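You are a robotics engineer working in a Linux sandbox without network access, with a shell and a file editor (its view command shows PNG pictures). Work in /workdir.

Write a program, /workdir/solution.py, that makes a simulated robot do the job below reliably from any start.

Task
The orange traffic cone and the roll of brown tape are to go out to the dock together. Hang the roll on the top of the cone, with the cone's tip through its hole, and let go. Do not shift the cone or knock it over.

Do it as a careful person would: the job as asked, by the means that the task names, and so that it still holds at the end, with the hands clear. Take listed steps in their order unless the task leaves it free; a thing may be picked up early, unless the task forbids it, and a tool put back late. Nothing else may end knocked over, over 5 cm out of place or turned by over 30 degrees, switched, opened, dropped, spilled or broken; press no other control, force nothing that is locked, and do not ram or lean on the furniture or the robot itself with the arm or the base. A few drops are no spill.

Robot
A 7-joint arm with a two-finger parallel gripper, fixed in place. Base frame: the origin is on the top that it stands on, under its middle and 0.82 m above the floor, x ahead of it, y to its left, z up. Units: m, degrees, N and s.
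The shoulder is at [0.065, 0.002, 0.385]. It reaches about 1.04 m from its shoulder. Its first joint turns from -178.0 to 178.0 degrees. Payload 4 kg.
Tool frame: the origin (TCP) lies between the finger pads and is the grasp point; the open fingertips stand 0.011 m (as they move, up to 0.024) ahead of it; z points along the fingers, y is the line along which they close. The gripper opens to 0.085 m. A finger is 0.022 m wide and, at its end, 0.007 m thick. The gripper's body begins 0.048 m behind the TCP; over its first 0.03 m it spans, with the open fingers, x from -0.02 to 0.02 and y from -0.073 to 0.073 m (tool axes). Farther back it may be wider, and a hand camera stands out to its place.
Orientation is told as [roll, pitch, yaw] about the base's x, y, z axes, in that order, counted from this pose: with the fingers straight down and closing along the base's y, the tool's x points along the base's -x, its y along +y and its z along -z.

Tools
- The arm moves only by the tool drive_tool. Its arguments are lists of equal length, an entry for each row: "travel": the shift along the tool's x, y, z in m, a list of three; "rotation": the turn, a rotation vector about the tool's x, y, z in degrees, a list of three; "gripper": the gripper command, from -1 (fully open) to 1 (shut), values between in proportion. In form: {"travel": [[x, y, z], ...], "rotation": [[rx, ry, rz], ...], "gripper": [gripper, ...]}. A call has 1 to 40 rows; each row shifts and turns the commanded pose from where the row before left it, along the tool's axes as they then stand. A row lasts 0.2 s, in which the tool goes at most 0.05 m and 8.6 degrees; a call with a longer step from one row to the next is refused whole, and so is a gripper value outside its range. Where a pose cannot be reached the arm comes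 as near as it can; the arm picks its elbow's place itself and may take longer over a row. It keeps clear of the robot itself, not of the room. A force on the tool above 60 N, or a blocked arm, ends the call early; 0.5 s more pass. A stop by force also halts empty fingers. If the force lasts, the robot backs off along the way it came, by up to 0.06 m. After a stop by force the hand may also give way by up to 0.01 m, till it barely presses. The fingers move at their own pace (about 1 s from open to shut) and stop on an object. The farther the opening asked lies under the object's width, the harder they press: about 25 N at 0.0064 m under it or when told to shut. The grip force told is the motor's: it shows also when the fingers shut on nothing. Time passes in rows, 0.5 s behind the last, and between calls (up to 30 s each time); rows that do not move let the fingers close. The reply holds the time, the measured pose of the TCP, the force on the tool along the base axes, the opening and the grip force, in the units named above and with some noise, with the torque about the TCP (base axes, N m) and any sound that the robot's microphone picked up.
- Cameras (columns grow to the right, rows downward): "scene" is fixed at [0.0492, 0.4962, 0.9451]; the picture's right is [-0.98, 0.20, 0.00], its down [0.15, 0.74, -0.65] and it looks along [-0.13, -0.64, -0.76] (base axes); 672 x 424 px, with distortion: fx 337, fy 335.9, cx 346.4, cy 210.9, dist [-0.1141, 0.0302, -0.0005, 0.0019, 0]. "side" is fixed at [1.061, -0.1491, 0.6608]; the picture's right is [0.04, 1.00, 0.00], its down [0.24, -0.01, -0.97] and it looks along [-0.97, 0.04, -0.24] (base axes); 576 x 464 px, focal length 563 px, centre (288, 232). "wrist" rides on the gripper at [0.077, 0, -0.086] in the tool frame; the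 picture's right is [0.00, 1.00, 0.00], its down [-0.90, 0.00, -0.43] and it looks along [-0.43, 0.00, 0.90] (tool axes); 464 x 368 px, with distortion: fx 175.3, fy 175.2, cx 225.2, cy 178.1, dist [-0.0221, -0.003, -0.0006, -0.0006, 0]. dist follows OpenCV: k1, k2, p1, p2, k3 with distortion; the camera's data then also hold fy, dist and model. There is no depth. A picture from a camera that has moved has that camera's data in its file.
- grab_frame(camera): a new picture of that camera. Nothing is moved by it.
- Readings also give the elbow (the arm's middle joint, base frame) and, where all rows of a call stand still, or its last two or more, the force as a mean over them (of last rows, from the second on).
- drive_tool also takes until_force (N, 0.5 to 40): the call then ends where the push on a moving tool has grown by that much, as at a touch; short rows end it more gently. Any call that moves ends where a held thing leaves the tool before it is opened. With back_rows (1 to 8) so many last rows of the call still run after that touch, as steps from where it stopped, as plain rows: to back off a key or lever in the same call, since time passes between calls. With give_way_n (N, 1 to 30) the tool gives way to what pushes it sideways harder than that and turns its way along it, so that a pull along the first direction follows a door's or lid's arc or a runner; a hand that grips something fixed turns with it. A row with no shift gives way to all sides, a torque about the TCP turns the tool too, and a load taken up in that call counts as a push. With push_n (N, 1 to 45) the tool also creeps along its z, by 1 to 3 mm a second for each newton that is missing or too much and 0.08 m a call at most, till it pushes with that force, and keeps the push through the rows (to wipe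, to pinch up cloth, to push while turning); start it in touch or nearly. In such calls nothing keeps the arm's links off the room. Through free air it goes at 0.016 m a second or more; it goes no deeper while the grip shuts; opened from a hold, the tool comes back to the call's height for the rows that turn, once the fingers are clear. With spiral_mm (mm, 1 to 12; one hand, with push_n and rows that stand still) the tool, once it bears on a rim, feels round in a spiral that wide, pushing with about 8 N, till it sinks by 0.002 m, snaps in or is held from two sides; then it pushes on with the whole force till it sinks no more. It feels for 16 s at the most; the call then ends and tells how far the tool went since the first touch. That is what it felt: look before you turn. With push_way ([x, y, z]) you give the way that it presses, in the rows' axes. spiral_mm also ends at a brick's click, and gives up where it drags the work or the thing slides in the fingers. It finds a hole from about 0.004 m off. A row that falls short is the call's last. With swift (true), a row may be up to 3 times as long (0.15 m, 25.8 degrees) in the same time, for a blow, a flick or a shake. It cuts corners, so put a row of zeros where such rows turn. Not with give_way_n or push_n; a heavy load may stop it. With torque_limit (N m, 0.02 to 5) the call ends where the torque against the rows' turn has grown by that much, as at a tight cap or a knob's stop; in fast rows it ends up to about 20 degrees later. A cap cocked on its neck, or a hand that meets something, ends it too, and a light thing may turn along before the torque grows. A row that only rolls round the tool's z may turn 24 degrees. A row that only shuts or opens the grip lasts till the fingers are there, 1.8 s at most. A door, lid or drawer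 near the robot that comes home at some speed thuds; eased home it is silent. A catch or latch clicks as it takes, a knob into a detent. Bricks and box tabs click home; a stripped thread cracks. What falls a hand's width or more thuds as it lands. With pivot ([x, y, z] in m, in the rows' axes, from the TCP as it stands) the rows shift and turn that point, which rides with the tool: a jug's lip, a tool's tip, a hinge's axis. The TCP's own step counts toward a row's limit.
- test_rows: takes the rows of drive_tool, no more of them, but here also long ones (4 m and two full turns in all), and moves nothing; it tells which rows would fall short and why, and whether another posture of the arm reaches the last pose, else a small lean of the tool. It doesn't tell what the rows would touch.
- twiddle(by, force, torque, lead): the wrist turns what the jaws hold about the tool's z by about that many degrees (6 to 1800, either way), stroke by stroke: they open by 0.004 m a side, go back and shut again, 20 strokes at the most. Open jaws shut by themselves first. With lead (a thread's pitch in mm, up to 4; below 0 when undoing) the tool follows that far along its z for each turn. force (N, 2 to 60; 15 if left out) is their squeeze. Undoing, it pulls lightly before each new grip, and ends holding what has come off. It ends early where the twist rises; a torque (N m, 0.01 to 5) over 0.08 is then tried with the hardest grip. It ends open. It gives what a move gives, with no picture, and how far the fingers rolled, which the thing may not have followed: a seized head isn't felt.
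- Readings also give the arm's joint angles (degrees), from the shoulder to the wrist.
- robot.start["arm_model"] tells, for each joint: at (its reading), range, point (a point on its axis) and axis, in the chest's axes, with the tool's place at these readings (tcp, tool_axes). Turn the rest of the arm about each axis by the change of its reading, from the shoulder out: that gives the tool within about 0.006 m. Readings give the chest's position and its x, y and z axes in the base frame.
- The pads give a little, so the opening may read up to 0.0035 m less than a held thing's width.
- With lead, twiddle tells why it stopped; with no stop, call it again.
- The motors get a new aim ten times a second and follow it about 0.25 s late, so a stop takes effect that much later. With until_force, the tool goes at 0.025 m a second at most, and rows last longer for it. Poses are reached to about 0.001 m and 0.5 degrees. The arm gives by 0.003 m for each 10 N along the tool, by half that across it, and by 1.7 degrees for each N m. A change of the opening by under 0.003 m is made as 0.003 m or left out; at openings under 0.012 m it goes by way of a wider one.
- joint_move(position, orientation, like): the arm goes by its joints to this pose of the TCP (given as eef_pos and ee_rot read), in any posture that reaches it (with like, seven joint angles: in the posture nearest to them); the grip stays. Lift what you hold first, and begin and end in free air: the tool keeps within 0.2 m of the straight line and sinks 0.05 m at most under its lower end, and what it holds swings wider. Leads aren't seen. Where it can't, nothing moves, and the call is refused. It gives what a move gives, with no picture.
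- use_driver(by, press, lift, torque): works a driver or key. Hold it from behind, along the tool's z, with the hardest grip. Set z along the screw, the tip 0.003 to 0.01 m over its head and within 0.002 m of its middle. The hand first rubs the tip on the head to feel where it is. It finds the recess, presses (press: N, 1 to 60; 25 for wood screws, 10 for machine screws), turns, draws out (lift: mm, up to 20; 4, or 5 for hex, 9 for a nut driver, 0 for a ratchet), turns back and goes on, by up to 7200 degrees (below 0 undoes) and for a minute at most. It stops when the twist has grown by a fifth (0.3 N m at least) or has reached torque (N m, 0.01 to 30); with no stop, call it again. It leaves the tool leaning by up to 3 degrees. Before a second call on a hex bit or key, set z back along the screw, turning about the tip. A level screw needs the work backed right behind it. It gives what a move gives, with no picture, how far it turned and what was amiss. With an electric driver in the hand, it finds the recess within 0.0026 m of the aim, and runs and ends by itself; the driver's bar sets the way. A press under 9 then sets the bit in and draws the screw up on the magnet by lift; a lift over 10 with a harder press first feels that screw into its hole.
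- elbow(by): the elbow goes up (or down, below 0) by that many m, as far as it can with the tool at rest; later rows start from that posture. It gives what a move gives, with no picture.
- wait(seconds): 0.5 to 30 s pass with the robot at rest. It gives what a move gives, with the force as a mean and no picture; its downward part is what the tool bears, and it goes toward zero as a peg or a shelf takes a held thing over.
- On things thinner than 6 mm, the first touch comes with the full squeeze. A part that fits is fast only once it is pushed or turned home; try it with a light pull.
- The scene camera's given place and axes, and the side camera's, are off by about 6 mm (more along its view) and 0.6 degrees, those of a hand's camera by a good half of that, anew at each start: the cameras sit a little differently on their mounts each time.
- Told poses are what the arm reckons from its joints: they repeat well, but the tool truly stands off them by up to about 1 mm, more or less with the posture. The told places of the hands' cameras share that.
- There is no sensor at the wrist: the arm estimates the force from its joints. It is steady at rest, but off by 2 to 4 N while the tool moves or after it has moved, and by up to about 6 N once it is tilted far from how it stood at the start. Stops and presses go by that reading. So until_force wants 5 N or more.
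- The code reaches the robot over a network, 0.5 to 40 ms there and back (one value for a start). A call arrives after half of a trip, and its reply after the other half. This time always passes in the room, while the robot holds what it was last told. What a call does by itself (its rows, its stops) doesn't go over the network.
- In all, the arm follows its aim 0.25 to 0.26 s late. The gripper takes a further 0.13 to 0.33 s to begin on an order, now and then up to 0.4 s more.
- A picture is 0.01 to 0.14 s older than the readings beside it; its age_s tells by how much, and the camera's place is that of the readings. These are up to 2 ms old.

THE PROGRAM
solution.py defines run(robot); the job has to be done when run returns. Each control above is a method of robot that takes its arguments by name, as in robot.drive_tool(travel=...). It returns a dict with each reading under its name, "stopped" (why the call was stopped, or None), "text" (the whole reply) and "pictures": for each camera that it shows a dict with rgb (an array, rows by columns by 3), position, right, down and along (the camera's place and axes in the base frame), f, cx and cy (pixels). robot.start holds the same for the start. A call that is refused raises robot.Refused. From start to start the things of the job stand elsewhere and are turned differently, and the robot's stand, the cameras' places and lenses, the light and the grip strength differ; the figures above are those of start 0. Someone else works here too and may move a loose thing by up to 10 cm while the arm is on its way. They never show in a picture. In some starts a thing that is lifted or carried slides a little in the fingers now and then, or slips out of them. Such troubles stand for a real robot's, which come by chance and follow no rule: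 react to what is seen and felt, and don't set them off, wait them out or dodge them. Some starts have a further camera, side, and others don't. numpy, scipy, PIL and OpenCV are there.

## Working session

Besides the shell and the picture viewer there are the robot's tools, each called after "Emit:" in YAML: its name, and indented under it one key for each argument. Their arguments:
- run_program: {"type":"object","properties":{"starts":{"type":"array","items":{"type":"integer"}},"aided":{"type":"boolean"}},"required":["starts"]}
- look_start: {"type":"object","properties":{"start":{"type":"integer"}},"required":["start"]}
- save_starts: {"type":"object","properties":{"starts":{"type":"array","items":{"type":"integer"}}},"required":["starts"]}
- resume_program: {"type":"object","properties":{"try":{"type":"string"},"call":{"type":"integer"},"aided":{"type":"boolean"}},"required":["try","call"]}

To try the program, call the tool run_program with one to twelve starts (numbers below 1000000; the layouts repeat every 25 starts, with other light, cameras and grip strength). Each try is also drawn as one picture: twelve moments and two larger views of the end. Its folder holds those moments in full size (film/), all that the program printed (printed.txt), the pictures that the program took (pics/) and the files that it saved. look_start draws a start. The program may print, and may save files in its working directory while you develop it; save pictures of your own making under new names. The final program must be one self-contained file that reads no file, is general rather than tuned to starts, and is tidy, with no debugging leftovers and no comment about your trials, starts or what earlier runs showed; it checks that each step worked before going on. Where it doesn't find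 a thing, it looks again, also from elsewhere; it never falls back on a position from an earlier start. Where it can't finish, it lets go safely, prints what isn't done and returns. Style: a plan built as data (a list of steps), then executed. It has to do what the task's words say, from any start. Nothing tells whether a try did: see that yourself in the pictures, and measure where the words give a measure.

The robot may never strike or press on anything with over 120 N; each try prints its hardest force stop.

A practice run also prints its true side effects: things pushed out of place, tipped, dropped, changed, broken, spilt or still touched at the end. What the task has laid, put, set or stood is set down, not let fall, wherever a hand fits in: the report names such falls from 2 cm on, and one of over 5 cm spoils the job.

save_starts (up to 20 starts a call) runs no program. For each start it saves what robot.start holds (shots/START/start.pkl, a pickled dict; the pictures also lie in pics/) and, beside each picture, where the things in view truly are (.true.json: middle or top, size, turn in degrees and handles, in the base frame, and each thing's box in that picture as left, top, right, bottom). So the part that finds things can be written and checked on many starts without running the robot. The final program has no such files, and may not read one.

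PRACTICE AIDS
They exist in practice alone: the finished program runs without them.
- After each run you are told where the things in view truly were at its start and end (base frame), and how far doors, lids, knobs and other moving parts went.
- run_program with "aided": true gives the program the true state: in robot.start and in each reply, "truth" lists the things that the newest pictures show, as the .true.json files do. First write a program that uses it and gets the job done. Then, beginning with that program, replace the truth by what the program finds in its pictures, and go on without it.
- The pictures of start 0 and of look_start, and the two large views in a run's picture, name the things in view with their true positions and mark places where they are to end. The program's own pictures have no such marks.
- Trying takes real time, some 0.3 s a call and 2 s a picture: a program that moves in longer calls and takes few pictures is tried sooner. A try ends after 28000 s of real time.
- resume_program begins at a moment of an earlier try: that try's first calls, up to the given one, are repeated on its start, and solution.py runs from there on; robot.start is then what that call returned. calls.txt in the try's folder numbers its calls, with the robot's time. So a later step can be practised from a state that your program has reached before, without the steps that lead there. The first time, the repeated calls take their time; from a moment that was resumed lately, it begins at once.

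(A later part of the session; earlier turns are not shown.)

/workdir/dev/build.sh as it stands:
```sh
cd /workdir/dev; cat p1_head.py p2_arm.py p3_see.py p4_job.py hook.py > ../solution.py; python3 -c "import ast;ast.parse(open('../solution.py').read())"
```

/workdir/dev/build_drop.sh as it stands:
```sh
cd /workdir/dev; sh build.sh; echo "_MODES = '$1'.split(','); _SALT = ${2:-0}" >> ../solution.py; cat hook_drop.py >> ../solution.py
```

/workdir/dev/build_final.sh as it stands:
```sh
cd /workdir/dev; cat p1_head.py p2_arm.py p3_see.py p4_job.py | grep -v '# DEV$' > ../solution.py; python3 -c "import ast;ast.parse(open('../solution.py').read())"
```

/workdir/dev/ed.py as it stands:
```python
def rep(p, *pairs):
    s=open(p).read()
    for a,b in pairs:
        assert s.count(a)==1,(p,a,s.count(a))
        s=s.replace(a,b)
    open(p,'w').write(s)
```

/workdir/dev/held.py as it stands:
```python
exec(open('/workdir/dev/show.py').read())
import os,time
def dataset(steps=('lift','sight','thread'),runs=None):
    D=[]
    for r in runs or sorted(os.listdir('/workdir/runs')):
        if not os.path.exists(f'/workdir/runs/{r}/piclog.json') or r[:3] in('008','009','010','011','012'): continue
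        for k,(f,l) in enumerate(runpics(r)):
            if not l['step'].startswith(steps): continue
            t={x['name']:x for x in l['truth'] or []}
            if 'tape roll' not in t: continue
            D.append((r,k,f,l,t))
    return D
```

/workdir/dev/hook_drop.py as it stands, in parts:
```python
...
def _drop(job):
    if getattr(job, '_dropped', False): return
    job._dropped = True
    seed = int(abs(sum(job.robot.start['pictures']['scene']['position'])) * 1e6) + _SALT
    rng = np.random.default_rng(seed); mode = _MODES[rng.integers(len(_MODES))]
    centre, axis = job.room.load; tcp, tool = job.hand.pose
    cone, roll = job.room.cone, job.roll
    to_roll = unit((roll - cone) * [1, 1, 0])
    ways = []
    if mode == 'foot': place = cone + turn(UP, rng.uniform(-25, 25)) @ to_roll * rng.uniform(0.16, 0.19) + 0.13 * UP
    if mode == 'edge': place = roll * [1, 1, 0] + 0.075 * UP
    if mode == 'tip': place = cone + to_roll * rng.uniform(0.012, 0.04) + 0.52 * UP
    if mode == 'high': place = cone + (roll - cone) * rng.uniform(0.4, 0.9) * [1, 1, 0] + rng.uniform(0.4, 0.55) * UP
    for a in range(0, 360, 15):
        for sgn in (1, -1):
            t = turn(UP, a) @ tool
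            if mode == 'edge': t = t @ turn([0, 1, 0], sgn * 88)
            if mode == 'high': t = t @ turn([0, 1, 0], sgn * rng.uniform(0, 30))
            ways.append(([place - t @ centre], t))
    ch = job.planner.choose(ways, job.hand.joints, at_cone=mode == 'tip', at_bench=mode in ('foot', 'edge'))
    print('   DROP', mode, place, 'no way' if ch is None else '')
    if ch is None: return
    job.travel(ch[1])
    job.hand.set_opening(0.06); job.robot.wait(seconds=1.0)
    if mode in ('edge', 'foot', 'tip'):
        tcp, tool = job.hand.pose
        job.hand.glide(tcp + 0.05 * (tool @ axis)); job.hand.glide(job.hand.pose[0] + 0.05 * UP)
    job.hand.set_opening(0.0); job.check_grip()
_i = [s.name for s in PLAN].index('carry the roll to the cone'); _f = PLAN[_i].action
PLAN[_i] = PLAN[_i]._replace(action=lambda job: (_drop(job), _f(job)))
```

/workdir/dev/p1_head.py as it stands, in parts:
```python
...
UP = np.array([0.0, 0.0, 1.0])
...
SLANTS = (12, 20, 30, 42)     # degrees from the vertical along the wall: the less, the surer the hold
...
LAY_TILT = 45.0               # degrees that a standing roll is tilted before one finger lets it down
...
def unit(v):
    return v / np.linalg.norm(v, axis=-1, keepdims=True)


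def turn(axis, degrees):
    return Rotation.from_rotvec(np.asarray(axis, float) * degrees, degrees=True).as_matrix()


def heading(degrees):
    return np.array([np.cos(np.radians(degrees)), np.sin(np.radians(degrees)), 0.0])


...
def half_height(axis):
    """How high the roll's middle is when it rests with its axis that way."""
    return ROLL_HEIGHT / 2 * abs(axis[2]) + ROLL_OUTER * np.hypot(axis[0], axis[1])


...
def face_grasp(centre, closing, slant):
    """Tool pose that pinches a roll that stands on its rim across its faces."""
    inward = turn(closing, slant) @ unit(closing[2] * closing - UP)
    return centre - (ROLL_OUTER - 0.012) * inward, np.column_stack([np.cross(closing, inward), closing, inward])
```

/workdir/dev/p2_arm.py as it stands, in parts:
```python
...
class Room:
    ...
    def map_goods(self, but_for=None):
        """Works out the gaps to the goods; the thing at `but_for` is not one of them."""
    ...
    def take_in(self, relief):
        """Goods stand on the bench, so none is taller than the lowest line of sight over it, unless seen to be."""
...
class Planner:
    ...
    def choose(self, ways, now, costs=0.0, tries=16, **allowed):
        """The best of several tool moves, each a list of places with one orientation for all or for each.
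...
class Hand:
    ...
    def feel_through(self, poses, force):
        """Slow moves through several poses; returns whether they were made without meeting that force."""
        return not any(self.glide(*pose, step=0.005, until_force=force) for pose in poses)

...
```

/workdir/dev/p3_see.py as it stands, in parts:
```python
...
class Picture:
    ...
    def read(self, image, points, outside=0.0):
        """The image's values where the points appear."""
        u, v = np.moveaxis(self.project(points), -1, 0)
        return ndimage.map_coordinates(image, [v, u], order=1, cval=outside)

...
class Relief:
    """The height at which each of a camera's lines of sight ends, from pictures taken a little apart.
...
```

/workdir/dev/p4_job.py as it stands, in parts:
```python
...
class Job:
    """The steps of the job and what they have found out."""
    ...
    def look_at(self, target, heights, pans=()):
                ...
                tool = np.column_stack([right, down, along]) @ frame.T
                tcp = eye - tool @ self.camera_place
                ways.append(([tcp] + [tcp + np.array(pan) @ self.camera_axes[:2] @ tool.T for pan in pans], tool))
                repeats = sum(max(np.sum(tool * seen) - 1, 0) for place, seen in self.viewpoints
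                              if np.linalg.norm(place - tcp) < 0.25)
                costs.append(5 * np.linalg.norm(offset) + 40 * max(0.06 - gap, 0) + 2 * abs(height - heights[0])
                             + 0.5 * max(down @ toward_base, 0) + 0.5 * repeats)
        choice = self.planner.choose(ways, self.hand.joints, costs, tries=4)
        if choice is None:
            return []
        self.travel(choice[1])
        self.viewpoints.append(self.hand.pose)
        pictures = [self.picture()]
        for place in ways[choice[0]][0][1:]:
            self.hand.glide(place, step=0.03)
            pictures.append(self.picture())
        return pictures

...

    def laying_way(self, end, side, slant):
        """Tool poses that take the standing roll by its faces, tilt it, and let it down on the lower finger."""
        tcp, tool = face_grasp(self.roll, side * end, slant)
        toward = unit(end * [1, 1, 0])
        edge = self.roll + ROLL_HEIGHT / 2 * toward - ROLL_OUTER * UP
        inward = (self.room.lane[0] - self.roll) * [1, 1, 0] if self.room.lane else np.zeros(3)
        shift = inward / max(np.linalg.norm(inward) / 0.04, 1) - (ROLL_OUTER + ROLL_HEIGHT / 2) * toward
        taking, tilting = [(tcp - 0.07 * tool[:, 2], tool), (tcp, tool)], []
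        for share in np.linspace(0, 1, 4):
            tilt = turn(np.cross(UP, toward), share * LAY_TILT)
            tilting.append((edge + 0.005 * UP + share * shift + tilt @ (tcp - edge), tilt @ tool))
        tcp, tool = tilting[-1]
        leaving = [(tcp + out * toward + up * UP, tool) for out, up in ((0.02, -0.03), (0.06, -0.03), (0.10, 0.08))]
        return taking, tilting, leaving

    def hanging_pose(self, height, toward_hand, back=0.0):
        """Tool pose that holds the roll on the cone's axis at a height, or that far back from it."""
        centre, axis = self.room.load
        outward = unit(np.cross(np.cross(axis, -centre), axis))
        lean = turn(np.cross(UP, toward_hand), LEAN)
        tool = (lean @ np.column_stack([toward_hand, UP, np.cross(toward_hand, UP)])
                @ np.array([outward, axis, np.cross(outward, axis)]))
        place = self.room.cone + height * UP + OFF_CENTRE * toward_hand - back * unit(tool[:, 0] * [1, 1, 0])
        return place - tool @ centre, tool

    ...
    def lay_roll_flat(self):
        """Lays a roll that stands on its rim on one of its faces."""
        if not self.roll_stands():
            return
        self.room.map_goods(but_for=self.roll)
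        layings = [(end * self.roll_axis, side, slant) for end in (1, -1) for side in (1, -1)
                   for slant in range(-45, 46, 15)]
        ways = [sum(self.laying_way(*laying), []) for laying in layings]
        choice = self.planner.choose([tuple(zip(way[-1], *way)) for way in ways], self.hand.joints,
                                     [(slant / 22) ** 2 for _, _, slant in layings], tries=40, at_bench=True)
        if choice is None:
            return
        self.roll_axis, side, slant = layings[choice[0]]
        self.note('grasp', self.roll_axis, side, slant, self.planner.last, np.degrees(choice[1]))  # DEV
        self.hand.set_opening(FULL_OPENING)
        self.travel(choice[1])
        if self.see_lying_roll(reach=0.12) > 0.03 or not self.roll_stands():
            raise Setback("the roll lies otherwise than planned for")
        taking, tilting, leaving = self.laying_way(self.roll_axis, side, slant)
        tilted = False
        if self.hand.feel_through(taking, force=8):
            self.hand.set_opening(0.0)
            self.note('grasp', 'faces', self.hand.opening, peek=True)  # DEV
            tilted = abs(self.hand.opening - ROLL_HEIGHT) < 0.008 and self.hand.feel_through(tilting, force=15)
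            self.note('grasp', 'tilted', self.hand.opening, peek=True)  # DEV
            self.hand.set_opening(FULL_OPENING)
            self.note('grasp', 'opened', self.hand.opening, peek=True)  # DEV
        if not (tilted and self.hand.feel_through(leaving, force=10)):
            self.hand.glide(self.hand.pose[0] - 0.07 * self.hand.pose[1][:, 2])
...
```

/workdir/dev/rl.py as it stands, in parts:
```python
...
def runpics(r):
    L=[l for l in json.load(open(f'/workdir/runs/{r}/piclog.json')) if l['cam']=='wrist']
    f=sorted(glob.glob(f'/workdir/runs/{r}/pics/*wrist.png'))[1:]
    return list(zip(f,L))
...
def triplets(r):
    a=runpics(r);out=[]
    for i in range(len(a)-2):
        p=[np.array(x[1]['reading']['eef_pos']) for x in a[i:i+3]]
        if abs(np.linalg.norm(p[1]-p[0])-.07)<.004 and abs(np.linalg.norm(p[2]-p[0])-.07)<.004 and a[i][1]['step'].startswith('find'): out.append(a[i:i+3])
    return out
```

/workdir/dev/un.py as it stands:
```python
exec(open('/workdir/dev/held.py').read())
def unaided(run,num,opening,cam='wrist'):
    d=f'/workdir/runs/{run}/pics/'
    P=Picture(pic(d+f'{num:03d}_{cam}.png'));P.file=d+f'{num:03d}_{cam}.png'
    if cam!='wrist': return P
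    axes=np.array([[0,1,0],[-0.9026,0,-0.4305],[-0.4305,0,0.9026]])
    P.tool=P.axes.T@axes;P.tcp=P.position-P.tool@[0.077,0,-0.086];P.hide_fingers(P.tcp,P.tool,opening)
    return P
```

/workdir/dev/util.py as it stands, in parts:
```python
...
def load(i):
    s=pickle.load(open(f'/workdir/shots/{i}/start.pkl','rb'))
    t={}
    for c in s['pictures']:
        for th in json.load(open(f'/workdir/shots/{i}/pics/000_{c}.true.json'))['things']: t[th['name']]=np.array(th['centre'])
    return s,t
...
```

```bash
cd /workdir/dev; python3 - <<'EOF'
s=open('p4_job.py').read()
a=s.index("    def laying_way(self");b=s.index("    def hanging_pose(self")
s=s[:a]+'''    def laying_way(self, end, side, slant, swivel):
        """Tool poses that view the standing roll, take it by its faces, tilt it, and let it down on one finger."""
        tcp, tool = face_grasp(self.roll, side * end, slant)
        over = tcp - 0.07 * tool[:, 2]
        taking = [(over + 0.12 * end, tool), (over, tool), (tcp, tool)]
        back = (self.room.lane[0] - self.roll) * [1, 1, 0] if self.room.lane else np.zeros(3)
        back /= max(np.linalg.norm(back) / 0.04, 1)  # a little way toward where the roll is known to have room
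        tilting = []
        for share in np.linspace(0, 1, 5):
            motion = turn(UP, share * swivel) @ turn(unit(np.cross(UP, end)), share * LAY_TILT)
            centre = self.roll + share * back + (half_height(motion @ end) - half_height(end) + 0.005) * UP
            tilting.append((centre + motion @ (tcp - self.roll), motion @ tool))
        tcp, tool = tilting[-1]
        toward = turn(UP, swivel) @ unit(end * [1, 1, 0])
        leaving = [(tcp + out * toward + up * UP, tool) for out, up in ((0.02, -0.03), (0.06, -0.03), (0.06, 0.08))]
        return taking, tilting, leaving

'''+s[b:]
a=s.index("        layings = [(end");b=s.index("        if choice is None:\n            return\n        self.roll_axis, side")
s=s[:a]+'''        layings = [(end, side, slant, swivel) for end in (self.roll_axis, -self.roll_axis) for side in (1, -1)
                   for slant in range(-45, 46, 15) for swivel in range(-120, 121, 30)]
        ways = [tuple(zip(*sum(self.laying_way(*laying), []))) for laying in layings]
        costs = [(slant / 30) ** 2 + abs(swivel) / 90 for _, _, slant, swivel in layings]
        choice = self.planner.choose(ways, self.hand.joints, costs, at_bench=True)
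'''+s[b:]
s=s.replace("self.roll_axis, side, slant = layings[choice[0]]","self.roll_axis, *laying = layings[choice[0]]").replace("self.note('grasp', self.roll_axis, side, slant, self","self.note('grasp', self.roll_axis, *laying, self").replace("self.laying_way(self.roll_axis, side, slant)","self.laying_way(self.roll_axis, *laying)").replace("self.hand.feel_through(taking, force=8)","self.hand.feel_through(taking[1:], force=8)")
open('p4_job.py','w').write(s)
EOF
cat > t28.py <<'EOF'
exec(open('/workdir/dev/un.py').read())
Job.note=lambda *a,**k:None
class Stop(Exception): pass
def stop(*a): raise Stop
rng=np.random.default_rng(1)
for run in sys.argv[1:]:
    s,_=load(int(run.split('start')[1])%25)
    class Rb: start=s
    job=Job(Rb);room=job.room;job.hand.set_opening=stop
    tr=triplets(run)[0];T={}
    for f,l in runpics(run)[:8]: T.update({x['name']:np.array(x['centre']) for x in l['truth'] or []})
    room.cone=T['traffic cone']*[1,1,0];room.take_in(Relief([mk(*x) for x in tr]));room.lane=T['tape roll'],room.cone
    row=[];t0=time.time()
    for k in range(6):
        job.roll=(T['tape roll']+rng.normal(0,0.04,3))*[1,1,0]+0.0555*UP;job.roll_axis=heading(30*k)
        try: job.lay_roll_flat();r='-----'
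        except Stop: r='%2d/%2d'%(1e3*job.planner.last[0],job.planner.last[1])
        row.append(r)
    print(run,T['tape roll'],' | '.join(row),'%.1fs'%((time.time()-t0)/6),flush=True)
EOF
(python3 t28.py 019_start44 019_start45 019_start46 019_start47 019_start48 019_start49 019_start42 019_start43 > /tmp/a.txt 2>&1 & python3 t28.py 024_start50 024_start52 024_start54 024_start55 024_start56 024_start57 024_start58 024_start59 024_start60 024_start61 024_start62 > /tmp/b.txt 2>&1; wait); cat /tmp/a.txt /tmp/b.txt
```

```text
019_start44 [0.658 0.049 0.024] 33/18 | 41/25 | 34/19 | 31/31 | 36/33 | 22/18 1.1s
019_start45 [0.71  0.174 0.024] ----- | 11/15 |  9/21 | 11/32 | 26/31 | 29/22 1.0s
019_start46 [0.686 0.205 0.024] 12/21 | 10/25 | 34/17 | 34/26 | 52/29 | 51/32 1.0s
019_start47 [0.636 0.06  0.024] 19/26 |  8/31 | 28/33 | 30/36 | 27/37 | 32/34 1.1s
019_start48 [0.864 0.185 0.024] ----- | ----- | ----- | ----- | ----- | ----- 0.7s
019_start49 [0.741 0.131 0.024] ----- | ----- | ----- | ----- | ----- | ----- 0.9s
019_start42 [0.895 0.103 0.024] ----- | ----- | ----- | ----- | ----- | ----- 0.7s
019_start43 [0.753 0.252 0.024] ----- |  6/ 9 | ----- |  7/19 | ----- | ----- 0.9s
024_start50 [-0.062  0.274  0.024] ----- | ----- | ----- | ----- | ----- | ----- 1.2s
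024_start52 [0.677 0.129 0.024] 27/25 | 25/26 |  9/20 | 35/20 | ----- | ----- 1.0s
024_start54 [-0.004 -0.366  0.024] 10/13 | 19/11 | 26/14 | 42/12 | 56/10 | 21/16 1.2s
024_start55 [0.73  0.12  0.024] ----- |  8/24 | 29/23 | 15/33 |  9/24 | ----- 0.9s
024_start56 [ 0.557 -0.461  0.024] 21/23 | 23/ 5 | ----- |  8/19 | ----- | 21/17 0.9s
024_start57 [0.729 0.052 0.024] ----- | ----- | ----- | ----- | ----- | ----- 1.0s
024_start58 [0.751 0.138 0.024] ----- | 19/ 5 | 29/18 |  7/23 | ----- | 11/ 3 0.9s
024_start59 [0.688 0.095 0.024] 17/22 | 16/23 | 14/23 | 17/23 |  5/20 | ----- 1.1s
024_start60 [0.653 0.172 0.024] 21/23 | 31/20 | 41/27 | 24/37 | 31/37 | 25/34 1.0s
024_start61 [0.309 0.643 0.024] 10/29 | ----- | ----- | ----- | ----- | 29/28 0.9s
024_start62 [0.861 0.049 0.024] ----- | ----- | ----- | ----- | ----- | ----- 0.8s
```

```bash
cd /workdir/dev; cat > t28.py <<'EOF'
exec(open('/workdir/dev/un.py').read())
Job.note=lambda *a,**k:None
class Stop(Exception): pass
def stop(*a): raise Stop
for run in sys.argv[1:]:
    rng=np.random.default_rng(1)
    s,_=load(int(run.split('start')[1])%25)
    class Rb: start=s
    job=Job(Rb);room=job.room;job.hand.set_opening=stop
    T={}
    for f,l in runpics(run)[:8]: T.update({x['name']:np.array(x['centre']) for x in l['truth'] or []})
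    room.cone=T['traffic cone']*[1,1,0];room.lane=T['tape roll'],room.cone
    trs=triplets(run)
    for tr in trs[:3]: room.take_in(Relief([mk(*x) for x in tr]))
    row=[];t0=time.time();H,tops=room.heights,room.tops
    for k in range(6):
        place=(T['tape roll']+rng.normal(0,0.03,3))*[1,1,0]+0.0555*UP;r=''
        for free in (0,1):
            room.heights,room.tops=(H*0,tops[:0]) if free else (H,tops)
            for f,c in ((job.lay_roll_flat,'L'),(job.reach_over_roll,'D')):
                job.roll,job.roll_axis=place,heading(30*k)
                try: f();r+='-'
                except Stop: r+=c
                except Setback: r+='-'
            r+=' '
        row.append(r)
    print(run,len(trs),T['tape roll'][:2],room.cone[:2],'| '.join(row),flush=True)
EOF
(python3 t28.py 019_start44 019_start45 019_start46 019_start47 019_start48 019_start49 019_start42 019_start43 024_start61 024_start62 > /tmp/a.txt 2>&1 & python3 t28.py 024_start50 024_start52 024_start54 024_start55 024_start56 024_start57 024_start58 024_start59 024_start60  > /tmp/b.txt 2>&1; wait); cat /tmp/a.txt /tmp/b.txt
```

```text
019_start44 3 [0.658 0.049] [0.321 0.105] L- L- | LD LD | LD LD | LD LD | LD LD | LD LD 
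019_start45 1 [0.71  0.174] [0.299 0.098] -- LD | -- LD | LD LD | L- LD | LD LD | LD LD 
019_start46 1 [0.686 0.205] [0.408 0.058] LD LD | L- L- | L- LD | L- LD | LD LD | LD LD 
019_start47 3 [0.636 0.06 ] [0.338 0.04 ] L- L- | L- L- | L- LD | L- LD | LD LD | LD LD 
019_start48 3 [0.864 0.185] [0.333 0.019] -D -D | -D -D | LD LD | L- LD | LD LD | -D -D 
019_start49 1 [0.741 0.131] [0.281 0.093] -- LD | -- LD | -- LD | -- LD | -- LD | -- LD 
019_start42 1 [0.895 0.103] [0.388 0.018] -D -D | -- -D | -- LD | -- L- | -- LD | -- -D 
019_start43 1 [0.753 0.252] [0.431 0.052] -- -D | -- LD | -- LD | -- LD | L- LD | -D LD 
024_start61 1 [0.309 0.643] [0.223 0.215] LD LD | -D LD | -D -D | -- LD | L- LD | L- LD 
024_start62 1 [0.861 0.049] [0.535 0.126] -- -- | -- -D | -- -D | L- LD | -- LD | -- L- 
024_start50 1 [-0.062  0.274] [ 0.131 -0.396] -D LD | -- LD | -- LD | -- LD | -- LD | -- LD 
024_start52 2 [0.677 0.129] [0.329 0.021] LD LD | L- L- | L- LD | L- LD | L- LD | -D LD 
024_start54 1 [-0.004 -0.366] [0.317 0.167] L- LD | LD LD | L- LD | L- L- | LD LD | L- LD 
024_start55 1 [0.73 0.12] [0.306 0.017] -- LD | -- LD | L- LD | L- LD | LD LD | -D LD 
024_start56 3 [ 0.557 -0.461] [ 0.407 -0.161] L- LD | L- LD | -- LD | -- LD | L- L- | LD LD 
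024_start57 1 [0.729 0.052] [0.436 0.107] -- L- | -- LD | -- LD | -- LD | -- LD | -- L- 
024_start58 1 [0.751 0.138] [0.408 0.057] -- LD | -- L- | L- LD | L- LD | LD LD | LD LD 
024_start59 2 [0.688 0.095] [0.332 0.04 ] LD LD | L- L- | L- LD | LD LD | LD LD | LD LD 
024_start60 1 [0.653 0.172] [0.319 0.12 ] L- LD | L- L- | L- LD | LD LD | LD LD | LD LD 
```

```bash
cd /workdir/dev; sh build_drop.sh edge 1
```

```text
(no output)
```

Emit:
run_program:
  starts: [212,217,218,221,204,206,211,222]
  aided: true

```text
start 212: the program ran to its end; ended at 219 s after 111 calls; force stops 0; side effects: none; picture: runs/036_start212/film.png
truly, at the start (base frame, m): tape roll middle [0.87, 0.104, 0.024], turned -133.0 degrees; traffic cone middle [0.535, 0.126, 0.23], turned -170.0 degrees
truly, at the end (base frame, m): tape roll middle [0.536, 0.129, 0.43], turned 179.0 degrees; traffic cone middle [0.535, 0.126, 0.23], turned -170.0 degrees
   17 survey 1.4709 [0.8699 0.1112 0.024 ] [0. 0. 1.] true [0.87  0.104 0.024] 0
   17 grasp [-0.6638  0.7479  0.    ] -1 30 [ 0.0235 19.667   6.1134] [ -4.4327  66.5295 -21.0243  51.7812  -0.0897  39.7394  41.3804] 
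straddle its wall: the roll has moved
   25 grasp [-0.2009  0.9796  0.    ] -1 42 [ 0.0185 19.7122  9.0812] [ -8.1119  71.959  -35.486   53.6728  57.6572  23.736  -26.9184] 
   DROP edge [0.932  0.0534 0.075 ] 
   REFUSED joint_move [0.9207, 0.0746, 0.1647] [-6.7, 69.6, -30.3, 56.4, 67.4, 21.6, 2.7] -> {'position': [0.91, 0.026, 0.113], 'orientation': [31.526, -36.282, -48.875], 'like': [-5.625, 71.098, -20.608, 62.408, 94.437, 16.247, 61.616]}
a move was refused: it found no way there; nothing moved
   ! 46 drive_tool 74.1 [0.848, 0.015, 0.0859] 0.0602 TRUE CONE GAP 0.030
carry the roll to the cone: the roll slipped out of the fingers
   60 survey 1.1472 [0.9193 0.0598 0.024 ] [0. 0. 1.] true [0.909 0.058 0.056] 90
   60 survey 1.6052 [0.9037 0.0603 0.0555] [-0.9509 -0.3094  0.    ] true [0.909 0.058 0.056] 90
reach over the roll: no clear way to the roll is known
   72 survey 1.3691 [0.9333 0.0748 0.024 ] [0. 0. 1.] true [0.909 0.058 0.056] 90
   72 survey 1.5958 [0.91   0.0515 0.0555] [-0.9509 -0.3094  0.    ] true [0.909 0.058 0.056] 90
   72 grasp [ 0.2277 -0.7     0.6769] -1 12 [ 0.0174 26.4477  5.0486] [  -4.7717   81.2651    6.6285   94.4714   16.6694  -78.8536 -144.3663] 
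   ! 77 joint_move 171.0 [0.7959, -0.0186, 0.0884] 0.0483 TRUE CONE GAP 0.025
   ! 79 drive_tool 175.6 [0.85, 0.0124, 0.0912] 0.0483 TRUE CONE GAP 0.005
   ! 81 drive_tool 178.5 [0.8837, 0.0195, 0.0901] 0.0483 TRUE CONE GAP 0.003
   ! 83 drive_tool 179.6 [0.8827, 0.0189, 0.0914] 0.0483 TRUE CONE GAP -0.004
   ! 84 drive_tool 181.5 [0.8828, 0.019, 0.0912] 0.0218 TRUE CONE GAP -0.003
   ! 85 drive_tool 182.4 [0.883, 0.0186, 0.0977] 0.0218 TRUE CONE GAP -0.002
   ! 86 drive_tool 184.5 [0.8824, 0.0193, 0.192] 0.0218 TRUE CONE GAP 0.007
   87 place [0.1736 0.9848 0.    ] [ 0.0593 16.985   0.5723] [ 19.437   23.3169 -15.9116  48.3713  19.9014 100.015  -45.4199] 
Done: the roll hangs on the cone.

start 217: the program ran to its end; ended at 68 s after 53 calls; force stops 0; side effects: none; picture: runs/036_start217/film.png
truly, at the start (base frame, m): tape roll middle [0.845, 0.083, 0.024], turned 34.0 degrees; traffic cone middle [0.388, 0.018, 0.23], turned -20.0 degrees
truly, at the end (base frame, m): tape roll middle [0.388, 0.016, 0.43], turned 63.0 degrees; traffic cone middle [0.388, 0.018, 0.23], turned -20.0 degrees
   17 survey 1.5835 [0.8523 0.0841 0.024 ] [0. 0. 1.] true [0.845 0.083 0.024] 0
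   17 grasp [-0.3158 -0.9488  0.    ] 1 30 [ 0.0054 25.3242  7.7595] [ 26.9389  66.2048  45.2204  63.1166 -43.3562  36.9313  -2.8743] 
   ! 25 drive_tool 33.8 [0.8265, 0.0393, 0.054] 0.0483 TRUE CONE GAP 0.029
   ! 27 drive_tool 34.8 [0.8274, 0.0386, 0.055] 0.0483 TRUE CONE GAP 0.028
   ! 28 drive_tool 36.7 [0.8274, 0.0387, 0.0552] 0.0221 TRUE CONE GAP 0.028
   ! 29 drive_tool 37.5 [0.8271, 0.0387, 0.0613] 0.0221 TRUE CONE GAP 0.029
   DROP edge [0.8475 0.0805 0.075 ] no way
   31 place [-0. -1.  0.] [ 0.0615 29.0678  0.2771] [ 25.6251 -18.2225  38.1015  94.2533 -12.4436  78.2325  21.8916] 
Done: the roll hangs on the cone.

start 218: the program ran to its end; ended at 77 s after 58 calls; force stops 0; side effects: none; picture: runs/036_start218/film.png
truly, at the start (base frame, m): tape roll middle [0.753, 0.252, 0.024], turned 116.0 degrees; traffic cone middle [0.431, 0.052, 0.23], turned -149.0 degrees
truly, at the end (base frame, m): tape roll middle [0.43, 0.05, 0.43], turned 93.0 degrees; traffic cone middle [0.431, 0.052, 0.23], turned -149.0 degrees
   15 survey 1.5792 [0.7472 0.2527 0.024 ] [0. 0. 1.] true [0.753 0.252 0.024] 0
   15 grasp [-0.5506 -0.8348  0.    ] 1 12 [ 0.0191 20.5936  4.5605] [ 27.467   61.5584  13.1948  53.1875  -2.0342  58.9798 -54.2776] 
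straddle its wall: the roll has moved
   23 grasp [-0.0594 -0.9982  0.    ] 1 20 [ 0.0051 14.7824  7.4709] [ 27.021   67.2651   3.6354  41.5656   7.8791  53.956  -33.228 ] 
   ! 30 drive_tool 41.6 [0.784, 0.2938, 0.0558] 0.0483 TRUE CONE GAP 0.028
   DROP edge [0.7908 0.3385 0.075 ] no way
   36 place [-0.5   -0.866  0.   ] [ 0.0586 26.2024  0.391 ] [ 22.4491 -10.0047  10.4108  87.462    9.9759  82.4074 -36.3367] 
Done: the roll hangs on the cone.

start 221: the program ran to its end; ended at 70 s after 51 calls; force stops 0; side effects: none; picture: runs/036_start221/film.png
truly, at the start (base frame, m): tape roll middle [0.686, 0.205, 0.024], turned -11.0 degrees; traffic cone middle [0.408, 0.058, 0.23], turned -12.0 degrees
truly, at the end (base frame, m): tape roll middle [0.406, 0.056, 0.43], turned 20.0 degrees; traffic cone middle [0.408, 0.058, 0.23], turned -12.0 degrees
   15 survey 1.5661 [0.69  0.209 0.024] [0. 0. 1.] true [0.686 0.205 0.024] 0
   15 grasp [-0.9796 -0.2009  0.    ] 1 12 [ 0.0627 25.445   0.7787] [ 49.2928  69.9845  65.2846  62.8903 -48.6439  75.4143 -74.8653] 
   DROP edge [0.6836 0.2015 0.075 ] no way
   29 place [-0.766  -0.6428  0.    ] [ 0.0612 17.9846  0.2956] [ 50.9099 -12.1192  28.6873  86.4013  14.4917  92.5031 -61.6756] 
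Done: the roll hangs on the cone.

start 204: the program ran to its end; ended at 93 s after 67 calls; force stops 0; side effects: none; picture: runs/036_start204/film.png
truly, at the start (base frame, m): tape roll middle [-0.004, -0.366, 0.024], turned 64.0 degrees; traffic cone middle [0.317, 0.167, 0.23], turned 40.0 degrees
truly, at the end (base frame, m): tape roll middle [0.317, 0.164, 0.43], turned -58.0 degrees; traffic cone middle [0.317, 0.167, 0.23], turned 40.0 degrees
   19 survey 1.5745 [-0.0079 -0.3627  0.024 ] [0. 0. 1.] true [-0.004 -0.366  0.024] 0
   19 grasp [0.3158 0.9488 0.    ] 1 12 [ 0.0804 16.8783  0.6897] [-51.8386  40.0123  52.3427 127.0417 -35.6596  33.6101 -69.8631] 
straddle its wall: the roll has moved
   26 grasp [ 0.7479  0.6638 -0.    ] 1 12 [ 0.0674 36.0583  0.4653] [-45.2438  54.5147  64.0654 107.9384 -44.9969  60.0993 -99.6224] 
   DROP edge [ 0.0303 -0.4219  0.075 ] no way
   38 place [ 0.1736 -0.9848  0.    ] [ 0.0611 16.3044  0.4139] [ 31.9659 -10.7442   9.4922  84.7541  -2.1062  93.2652  -8.6372] 
   REFUSED joint_move [0.0912, -0.3416, 0.4632] [-13.5, 25.8, 100.4, 92.4, -20.3, 91.1, -101.1] -> {'position': [0.246, -0.285, 0.552], 'orientation': [-7.026, -1.699, 50.252], 'like': [33.591, -15.028, 73.489, 82.187, 12.685, 94.837, -87.737]}
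a move was refused: it found no way there; nothing moved
Done: the roll hangs on the cone.

start 206: the program ran to its end; ended at 66 s after 55 calls; force stops 0; side effects: none; picture: runs/036_start206/film.png
truly, at the start (base frame, m): tape roll middle [0.557, -0.461, 0.024], turned -64.0 degrees; traffic cone middle [0.407, -0.161, 0.23], turned 135.0 degrees
truly, at the end (base frame, m): tape roll middle [0.405, -0.161, 0.429], turned -68.0 degrees; traffic cone middle [0.407, -0.161, 0.23], turned 135.0 degrees
   18 survey 1.5297 [ 0.5601 -0.4612  0.024 ] [0. 0. 1.] true [ 0.557 -0.461  0.024] 0
   18 grasp [-0.9982  0.0594  0.    ] 1 12 [ 0.0625 28.4261  0.4911] [-50.0984  56.1615 -20.0007  68.855   33.0478  53.8894 -72.9261] 
   DROP edge [ 0.558  -0.4614  0.075 ] no way
   31 place [-0.9848  0.1736  0.    ] [ 0.0606 16.5667  0.2565] [  1.4076  -3.6195  17.0879  80.318   12.3714  94.9695 -78.4333] 
Done: the roll hangs on the cone.

start 211: the program ran to its end; ended at 104 s after 77 calls; force stops 0; side effects: none; picture: runs/036_start211/film.png
truly, at the start (base frame, m): tape roll middle [0.309, 0.643, 0.024], turned -119.0 degrees; traffic cone middle [0.223, 0.215, 0.23], turned -103.0 degrees
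truly, at the end (base frame, m): tape roll middle [0.225, 0.213, 0.43], turned -49.0 degrees; traffic cone middle [0.223, 0.215, 0.23], turned -103.0 degrees
   15 survey 1.5799 [0.3003 0.6532 0.024 ] [0. 0. 1.] true [0.309 0.643 0.024] 0
   15 grasp [ 0.2009 -0.9796  0.    ] 1 12 [ 0.0286 26.2786  3.7591] [ 86.4534  58.9782  30.9742  64.5571 -19.4218  55.4277 -48.7623] 
   DROP edge [0.3105 0.6464 0.075 ] no way
   29 place [ 0.5   -0.866  0.   ] [ 0.0616 10.8867  1.095 ] [ 56.8354 -16.0263  12.5469  87.5901   0.5609  96.6484  -9.3464] 
   ! 31 joint_move 42.0 [0.3255, 0.4529, 0.4975] 0.0 heard: thud / stopped: the held thing left the tool; the commanded pose is now the measured one
carry the roll to the cone: the roll slipped out of the fingers
   41 survey 1.6116 [0.2935 0.5436 0.024 ] [0. 0. 1.] true [0.289 0.543 0.024] 0
   41 grasp [-0.5506 -0.8348  0.    ] 1 12 [ 0.0356 34.1867  2.942 ] [  86.1077   50.8351   21.9043   80.3735   -6.4403   54.224  -100.8953] 
   54 place [ 0.5   -0.866  0.   ] [ 0.0617 13.3639  0.6527] [ 61.4292 -17.9224  15.8787  90.7008   0.8592  93.5981  -9.298 ] 
Done: the roll hangs on the cone.

start 222: the program ran to its end; ended at 65 s after 51 calls; force stops 0; side effects: none; picture: runs/036_start222/film.png
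truly, at the start (base frame, m): tape roll middle [0.636, 0.06, 0.024], turned 82.0 degrees; traffic cone middle [0.338, 0.04, 0.23], turned -46.0 degrees
truly, at the end (base frame, m): tape roll middle [0.337, 0.037, 0.43], turned 41.0 degrees; traffic cone middle [0.338, 0.04, 0.23], turned -46.0 degrees
   15 survey 1.57 [0.6372 0.0614 0.024 ] [0. 0. 1.] true [0.636 0.06  0.024] 0
   15 grasp [ 0.4476 -0.8942  0.    ] 1 12 [ 0.06   36.3782  0.9335] [-28.4148  59.9766 -53.408   84.7564  54.5212  50.2753 -11.2816] 
   DROP edge [0.6352 0.0565 0.075 ] no way
   28 place [-0.342  -0.9397  0.    ] [ 0.0602 15.423   0.3243] [ 11.7163 -16.2447   8.7041  89.677    1.6736  92.7539 -21.425 ] 
Done: the roll hangs on the cone.
```

```bash
cd /workdir/dev; python3 - <<'EOF'
from ed import rep
rep('hook_drop.py',("    job._dropped = True\n","    job._dropped = True\n    globals()['SLANTS'] = _SLANTS\n"),
("ch = job.planner.choose(ways, job.hand.joints, at_cone","if mode == 'edge': job.room.map_goods(but_for=roll)\n    ch = job.planner.choose(ways, job.hand.joints, rng.uniform(0, 4, len(ways)), at_cone"),
("_i = [s.name","_SLANTS = SLANTS\nif _MODES == ['edge']: SLANTS = (42,)\n_i = [s.name"))
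EOF
sh build_drop.sh edge 2
```

```text
(no output)
```

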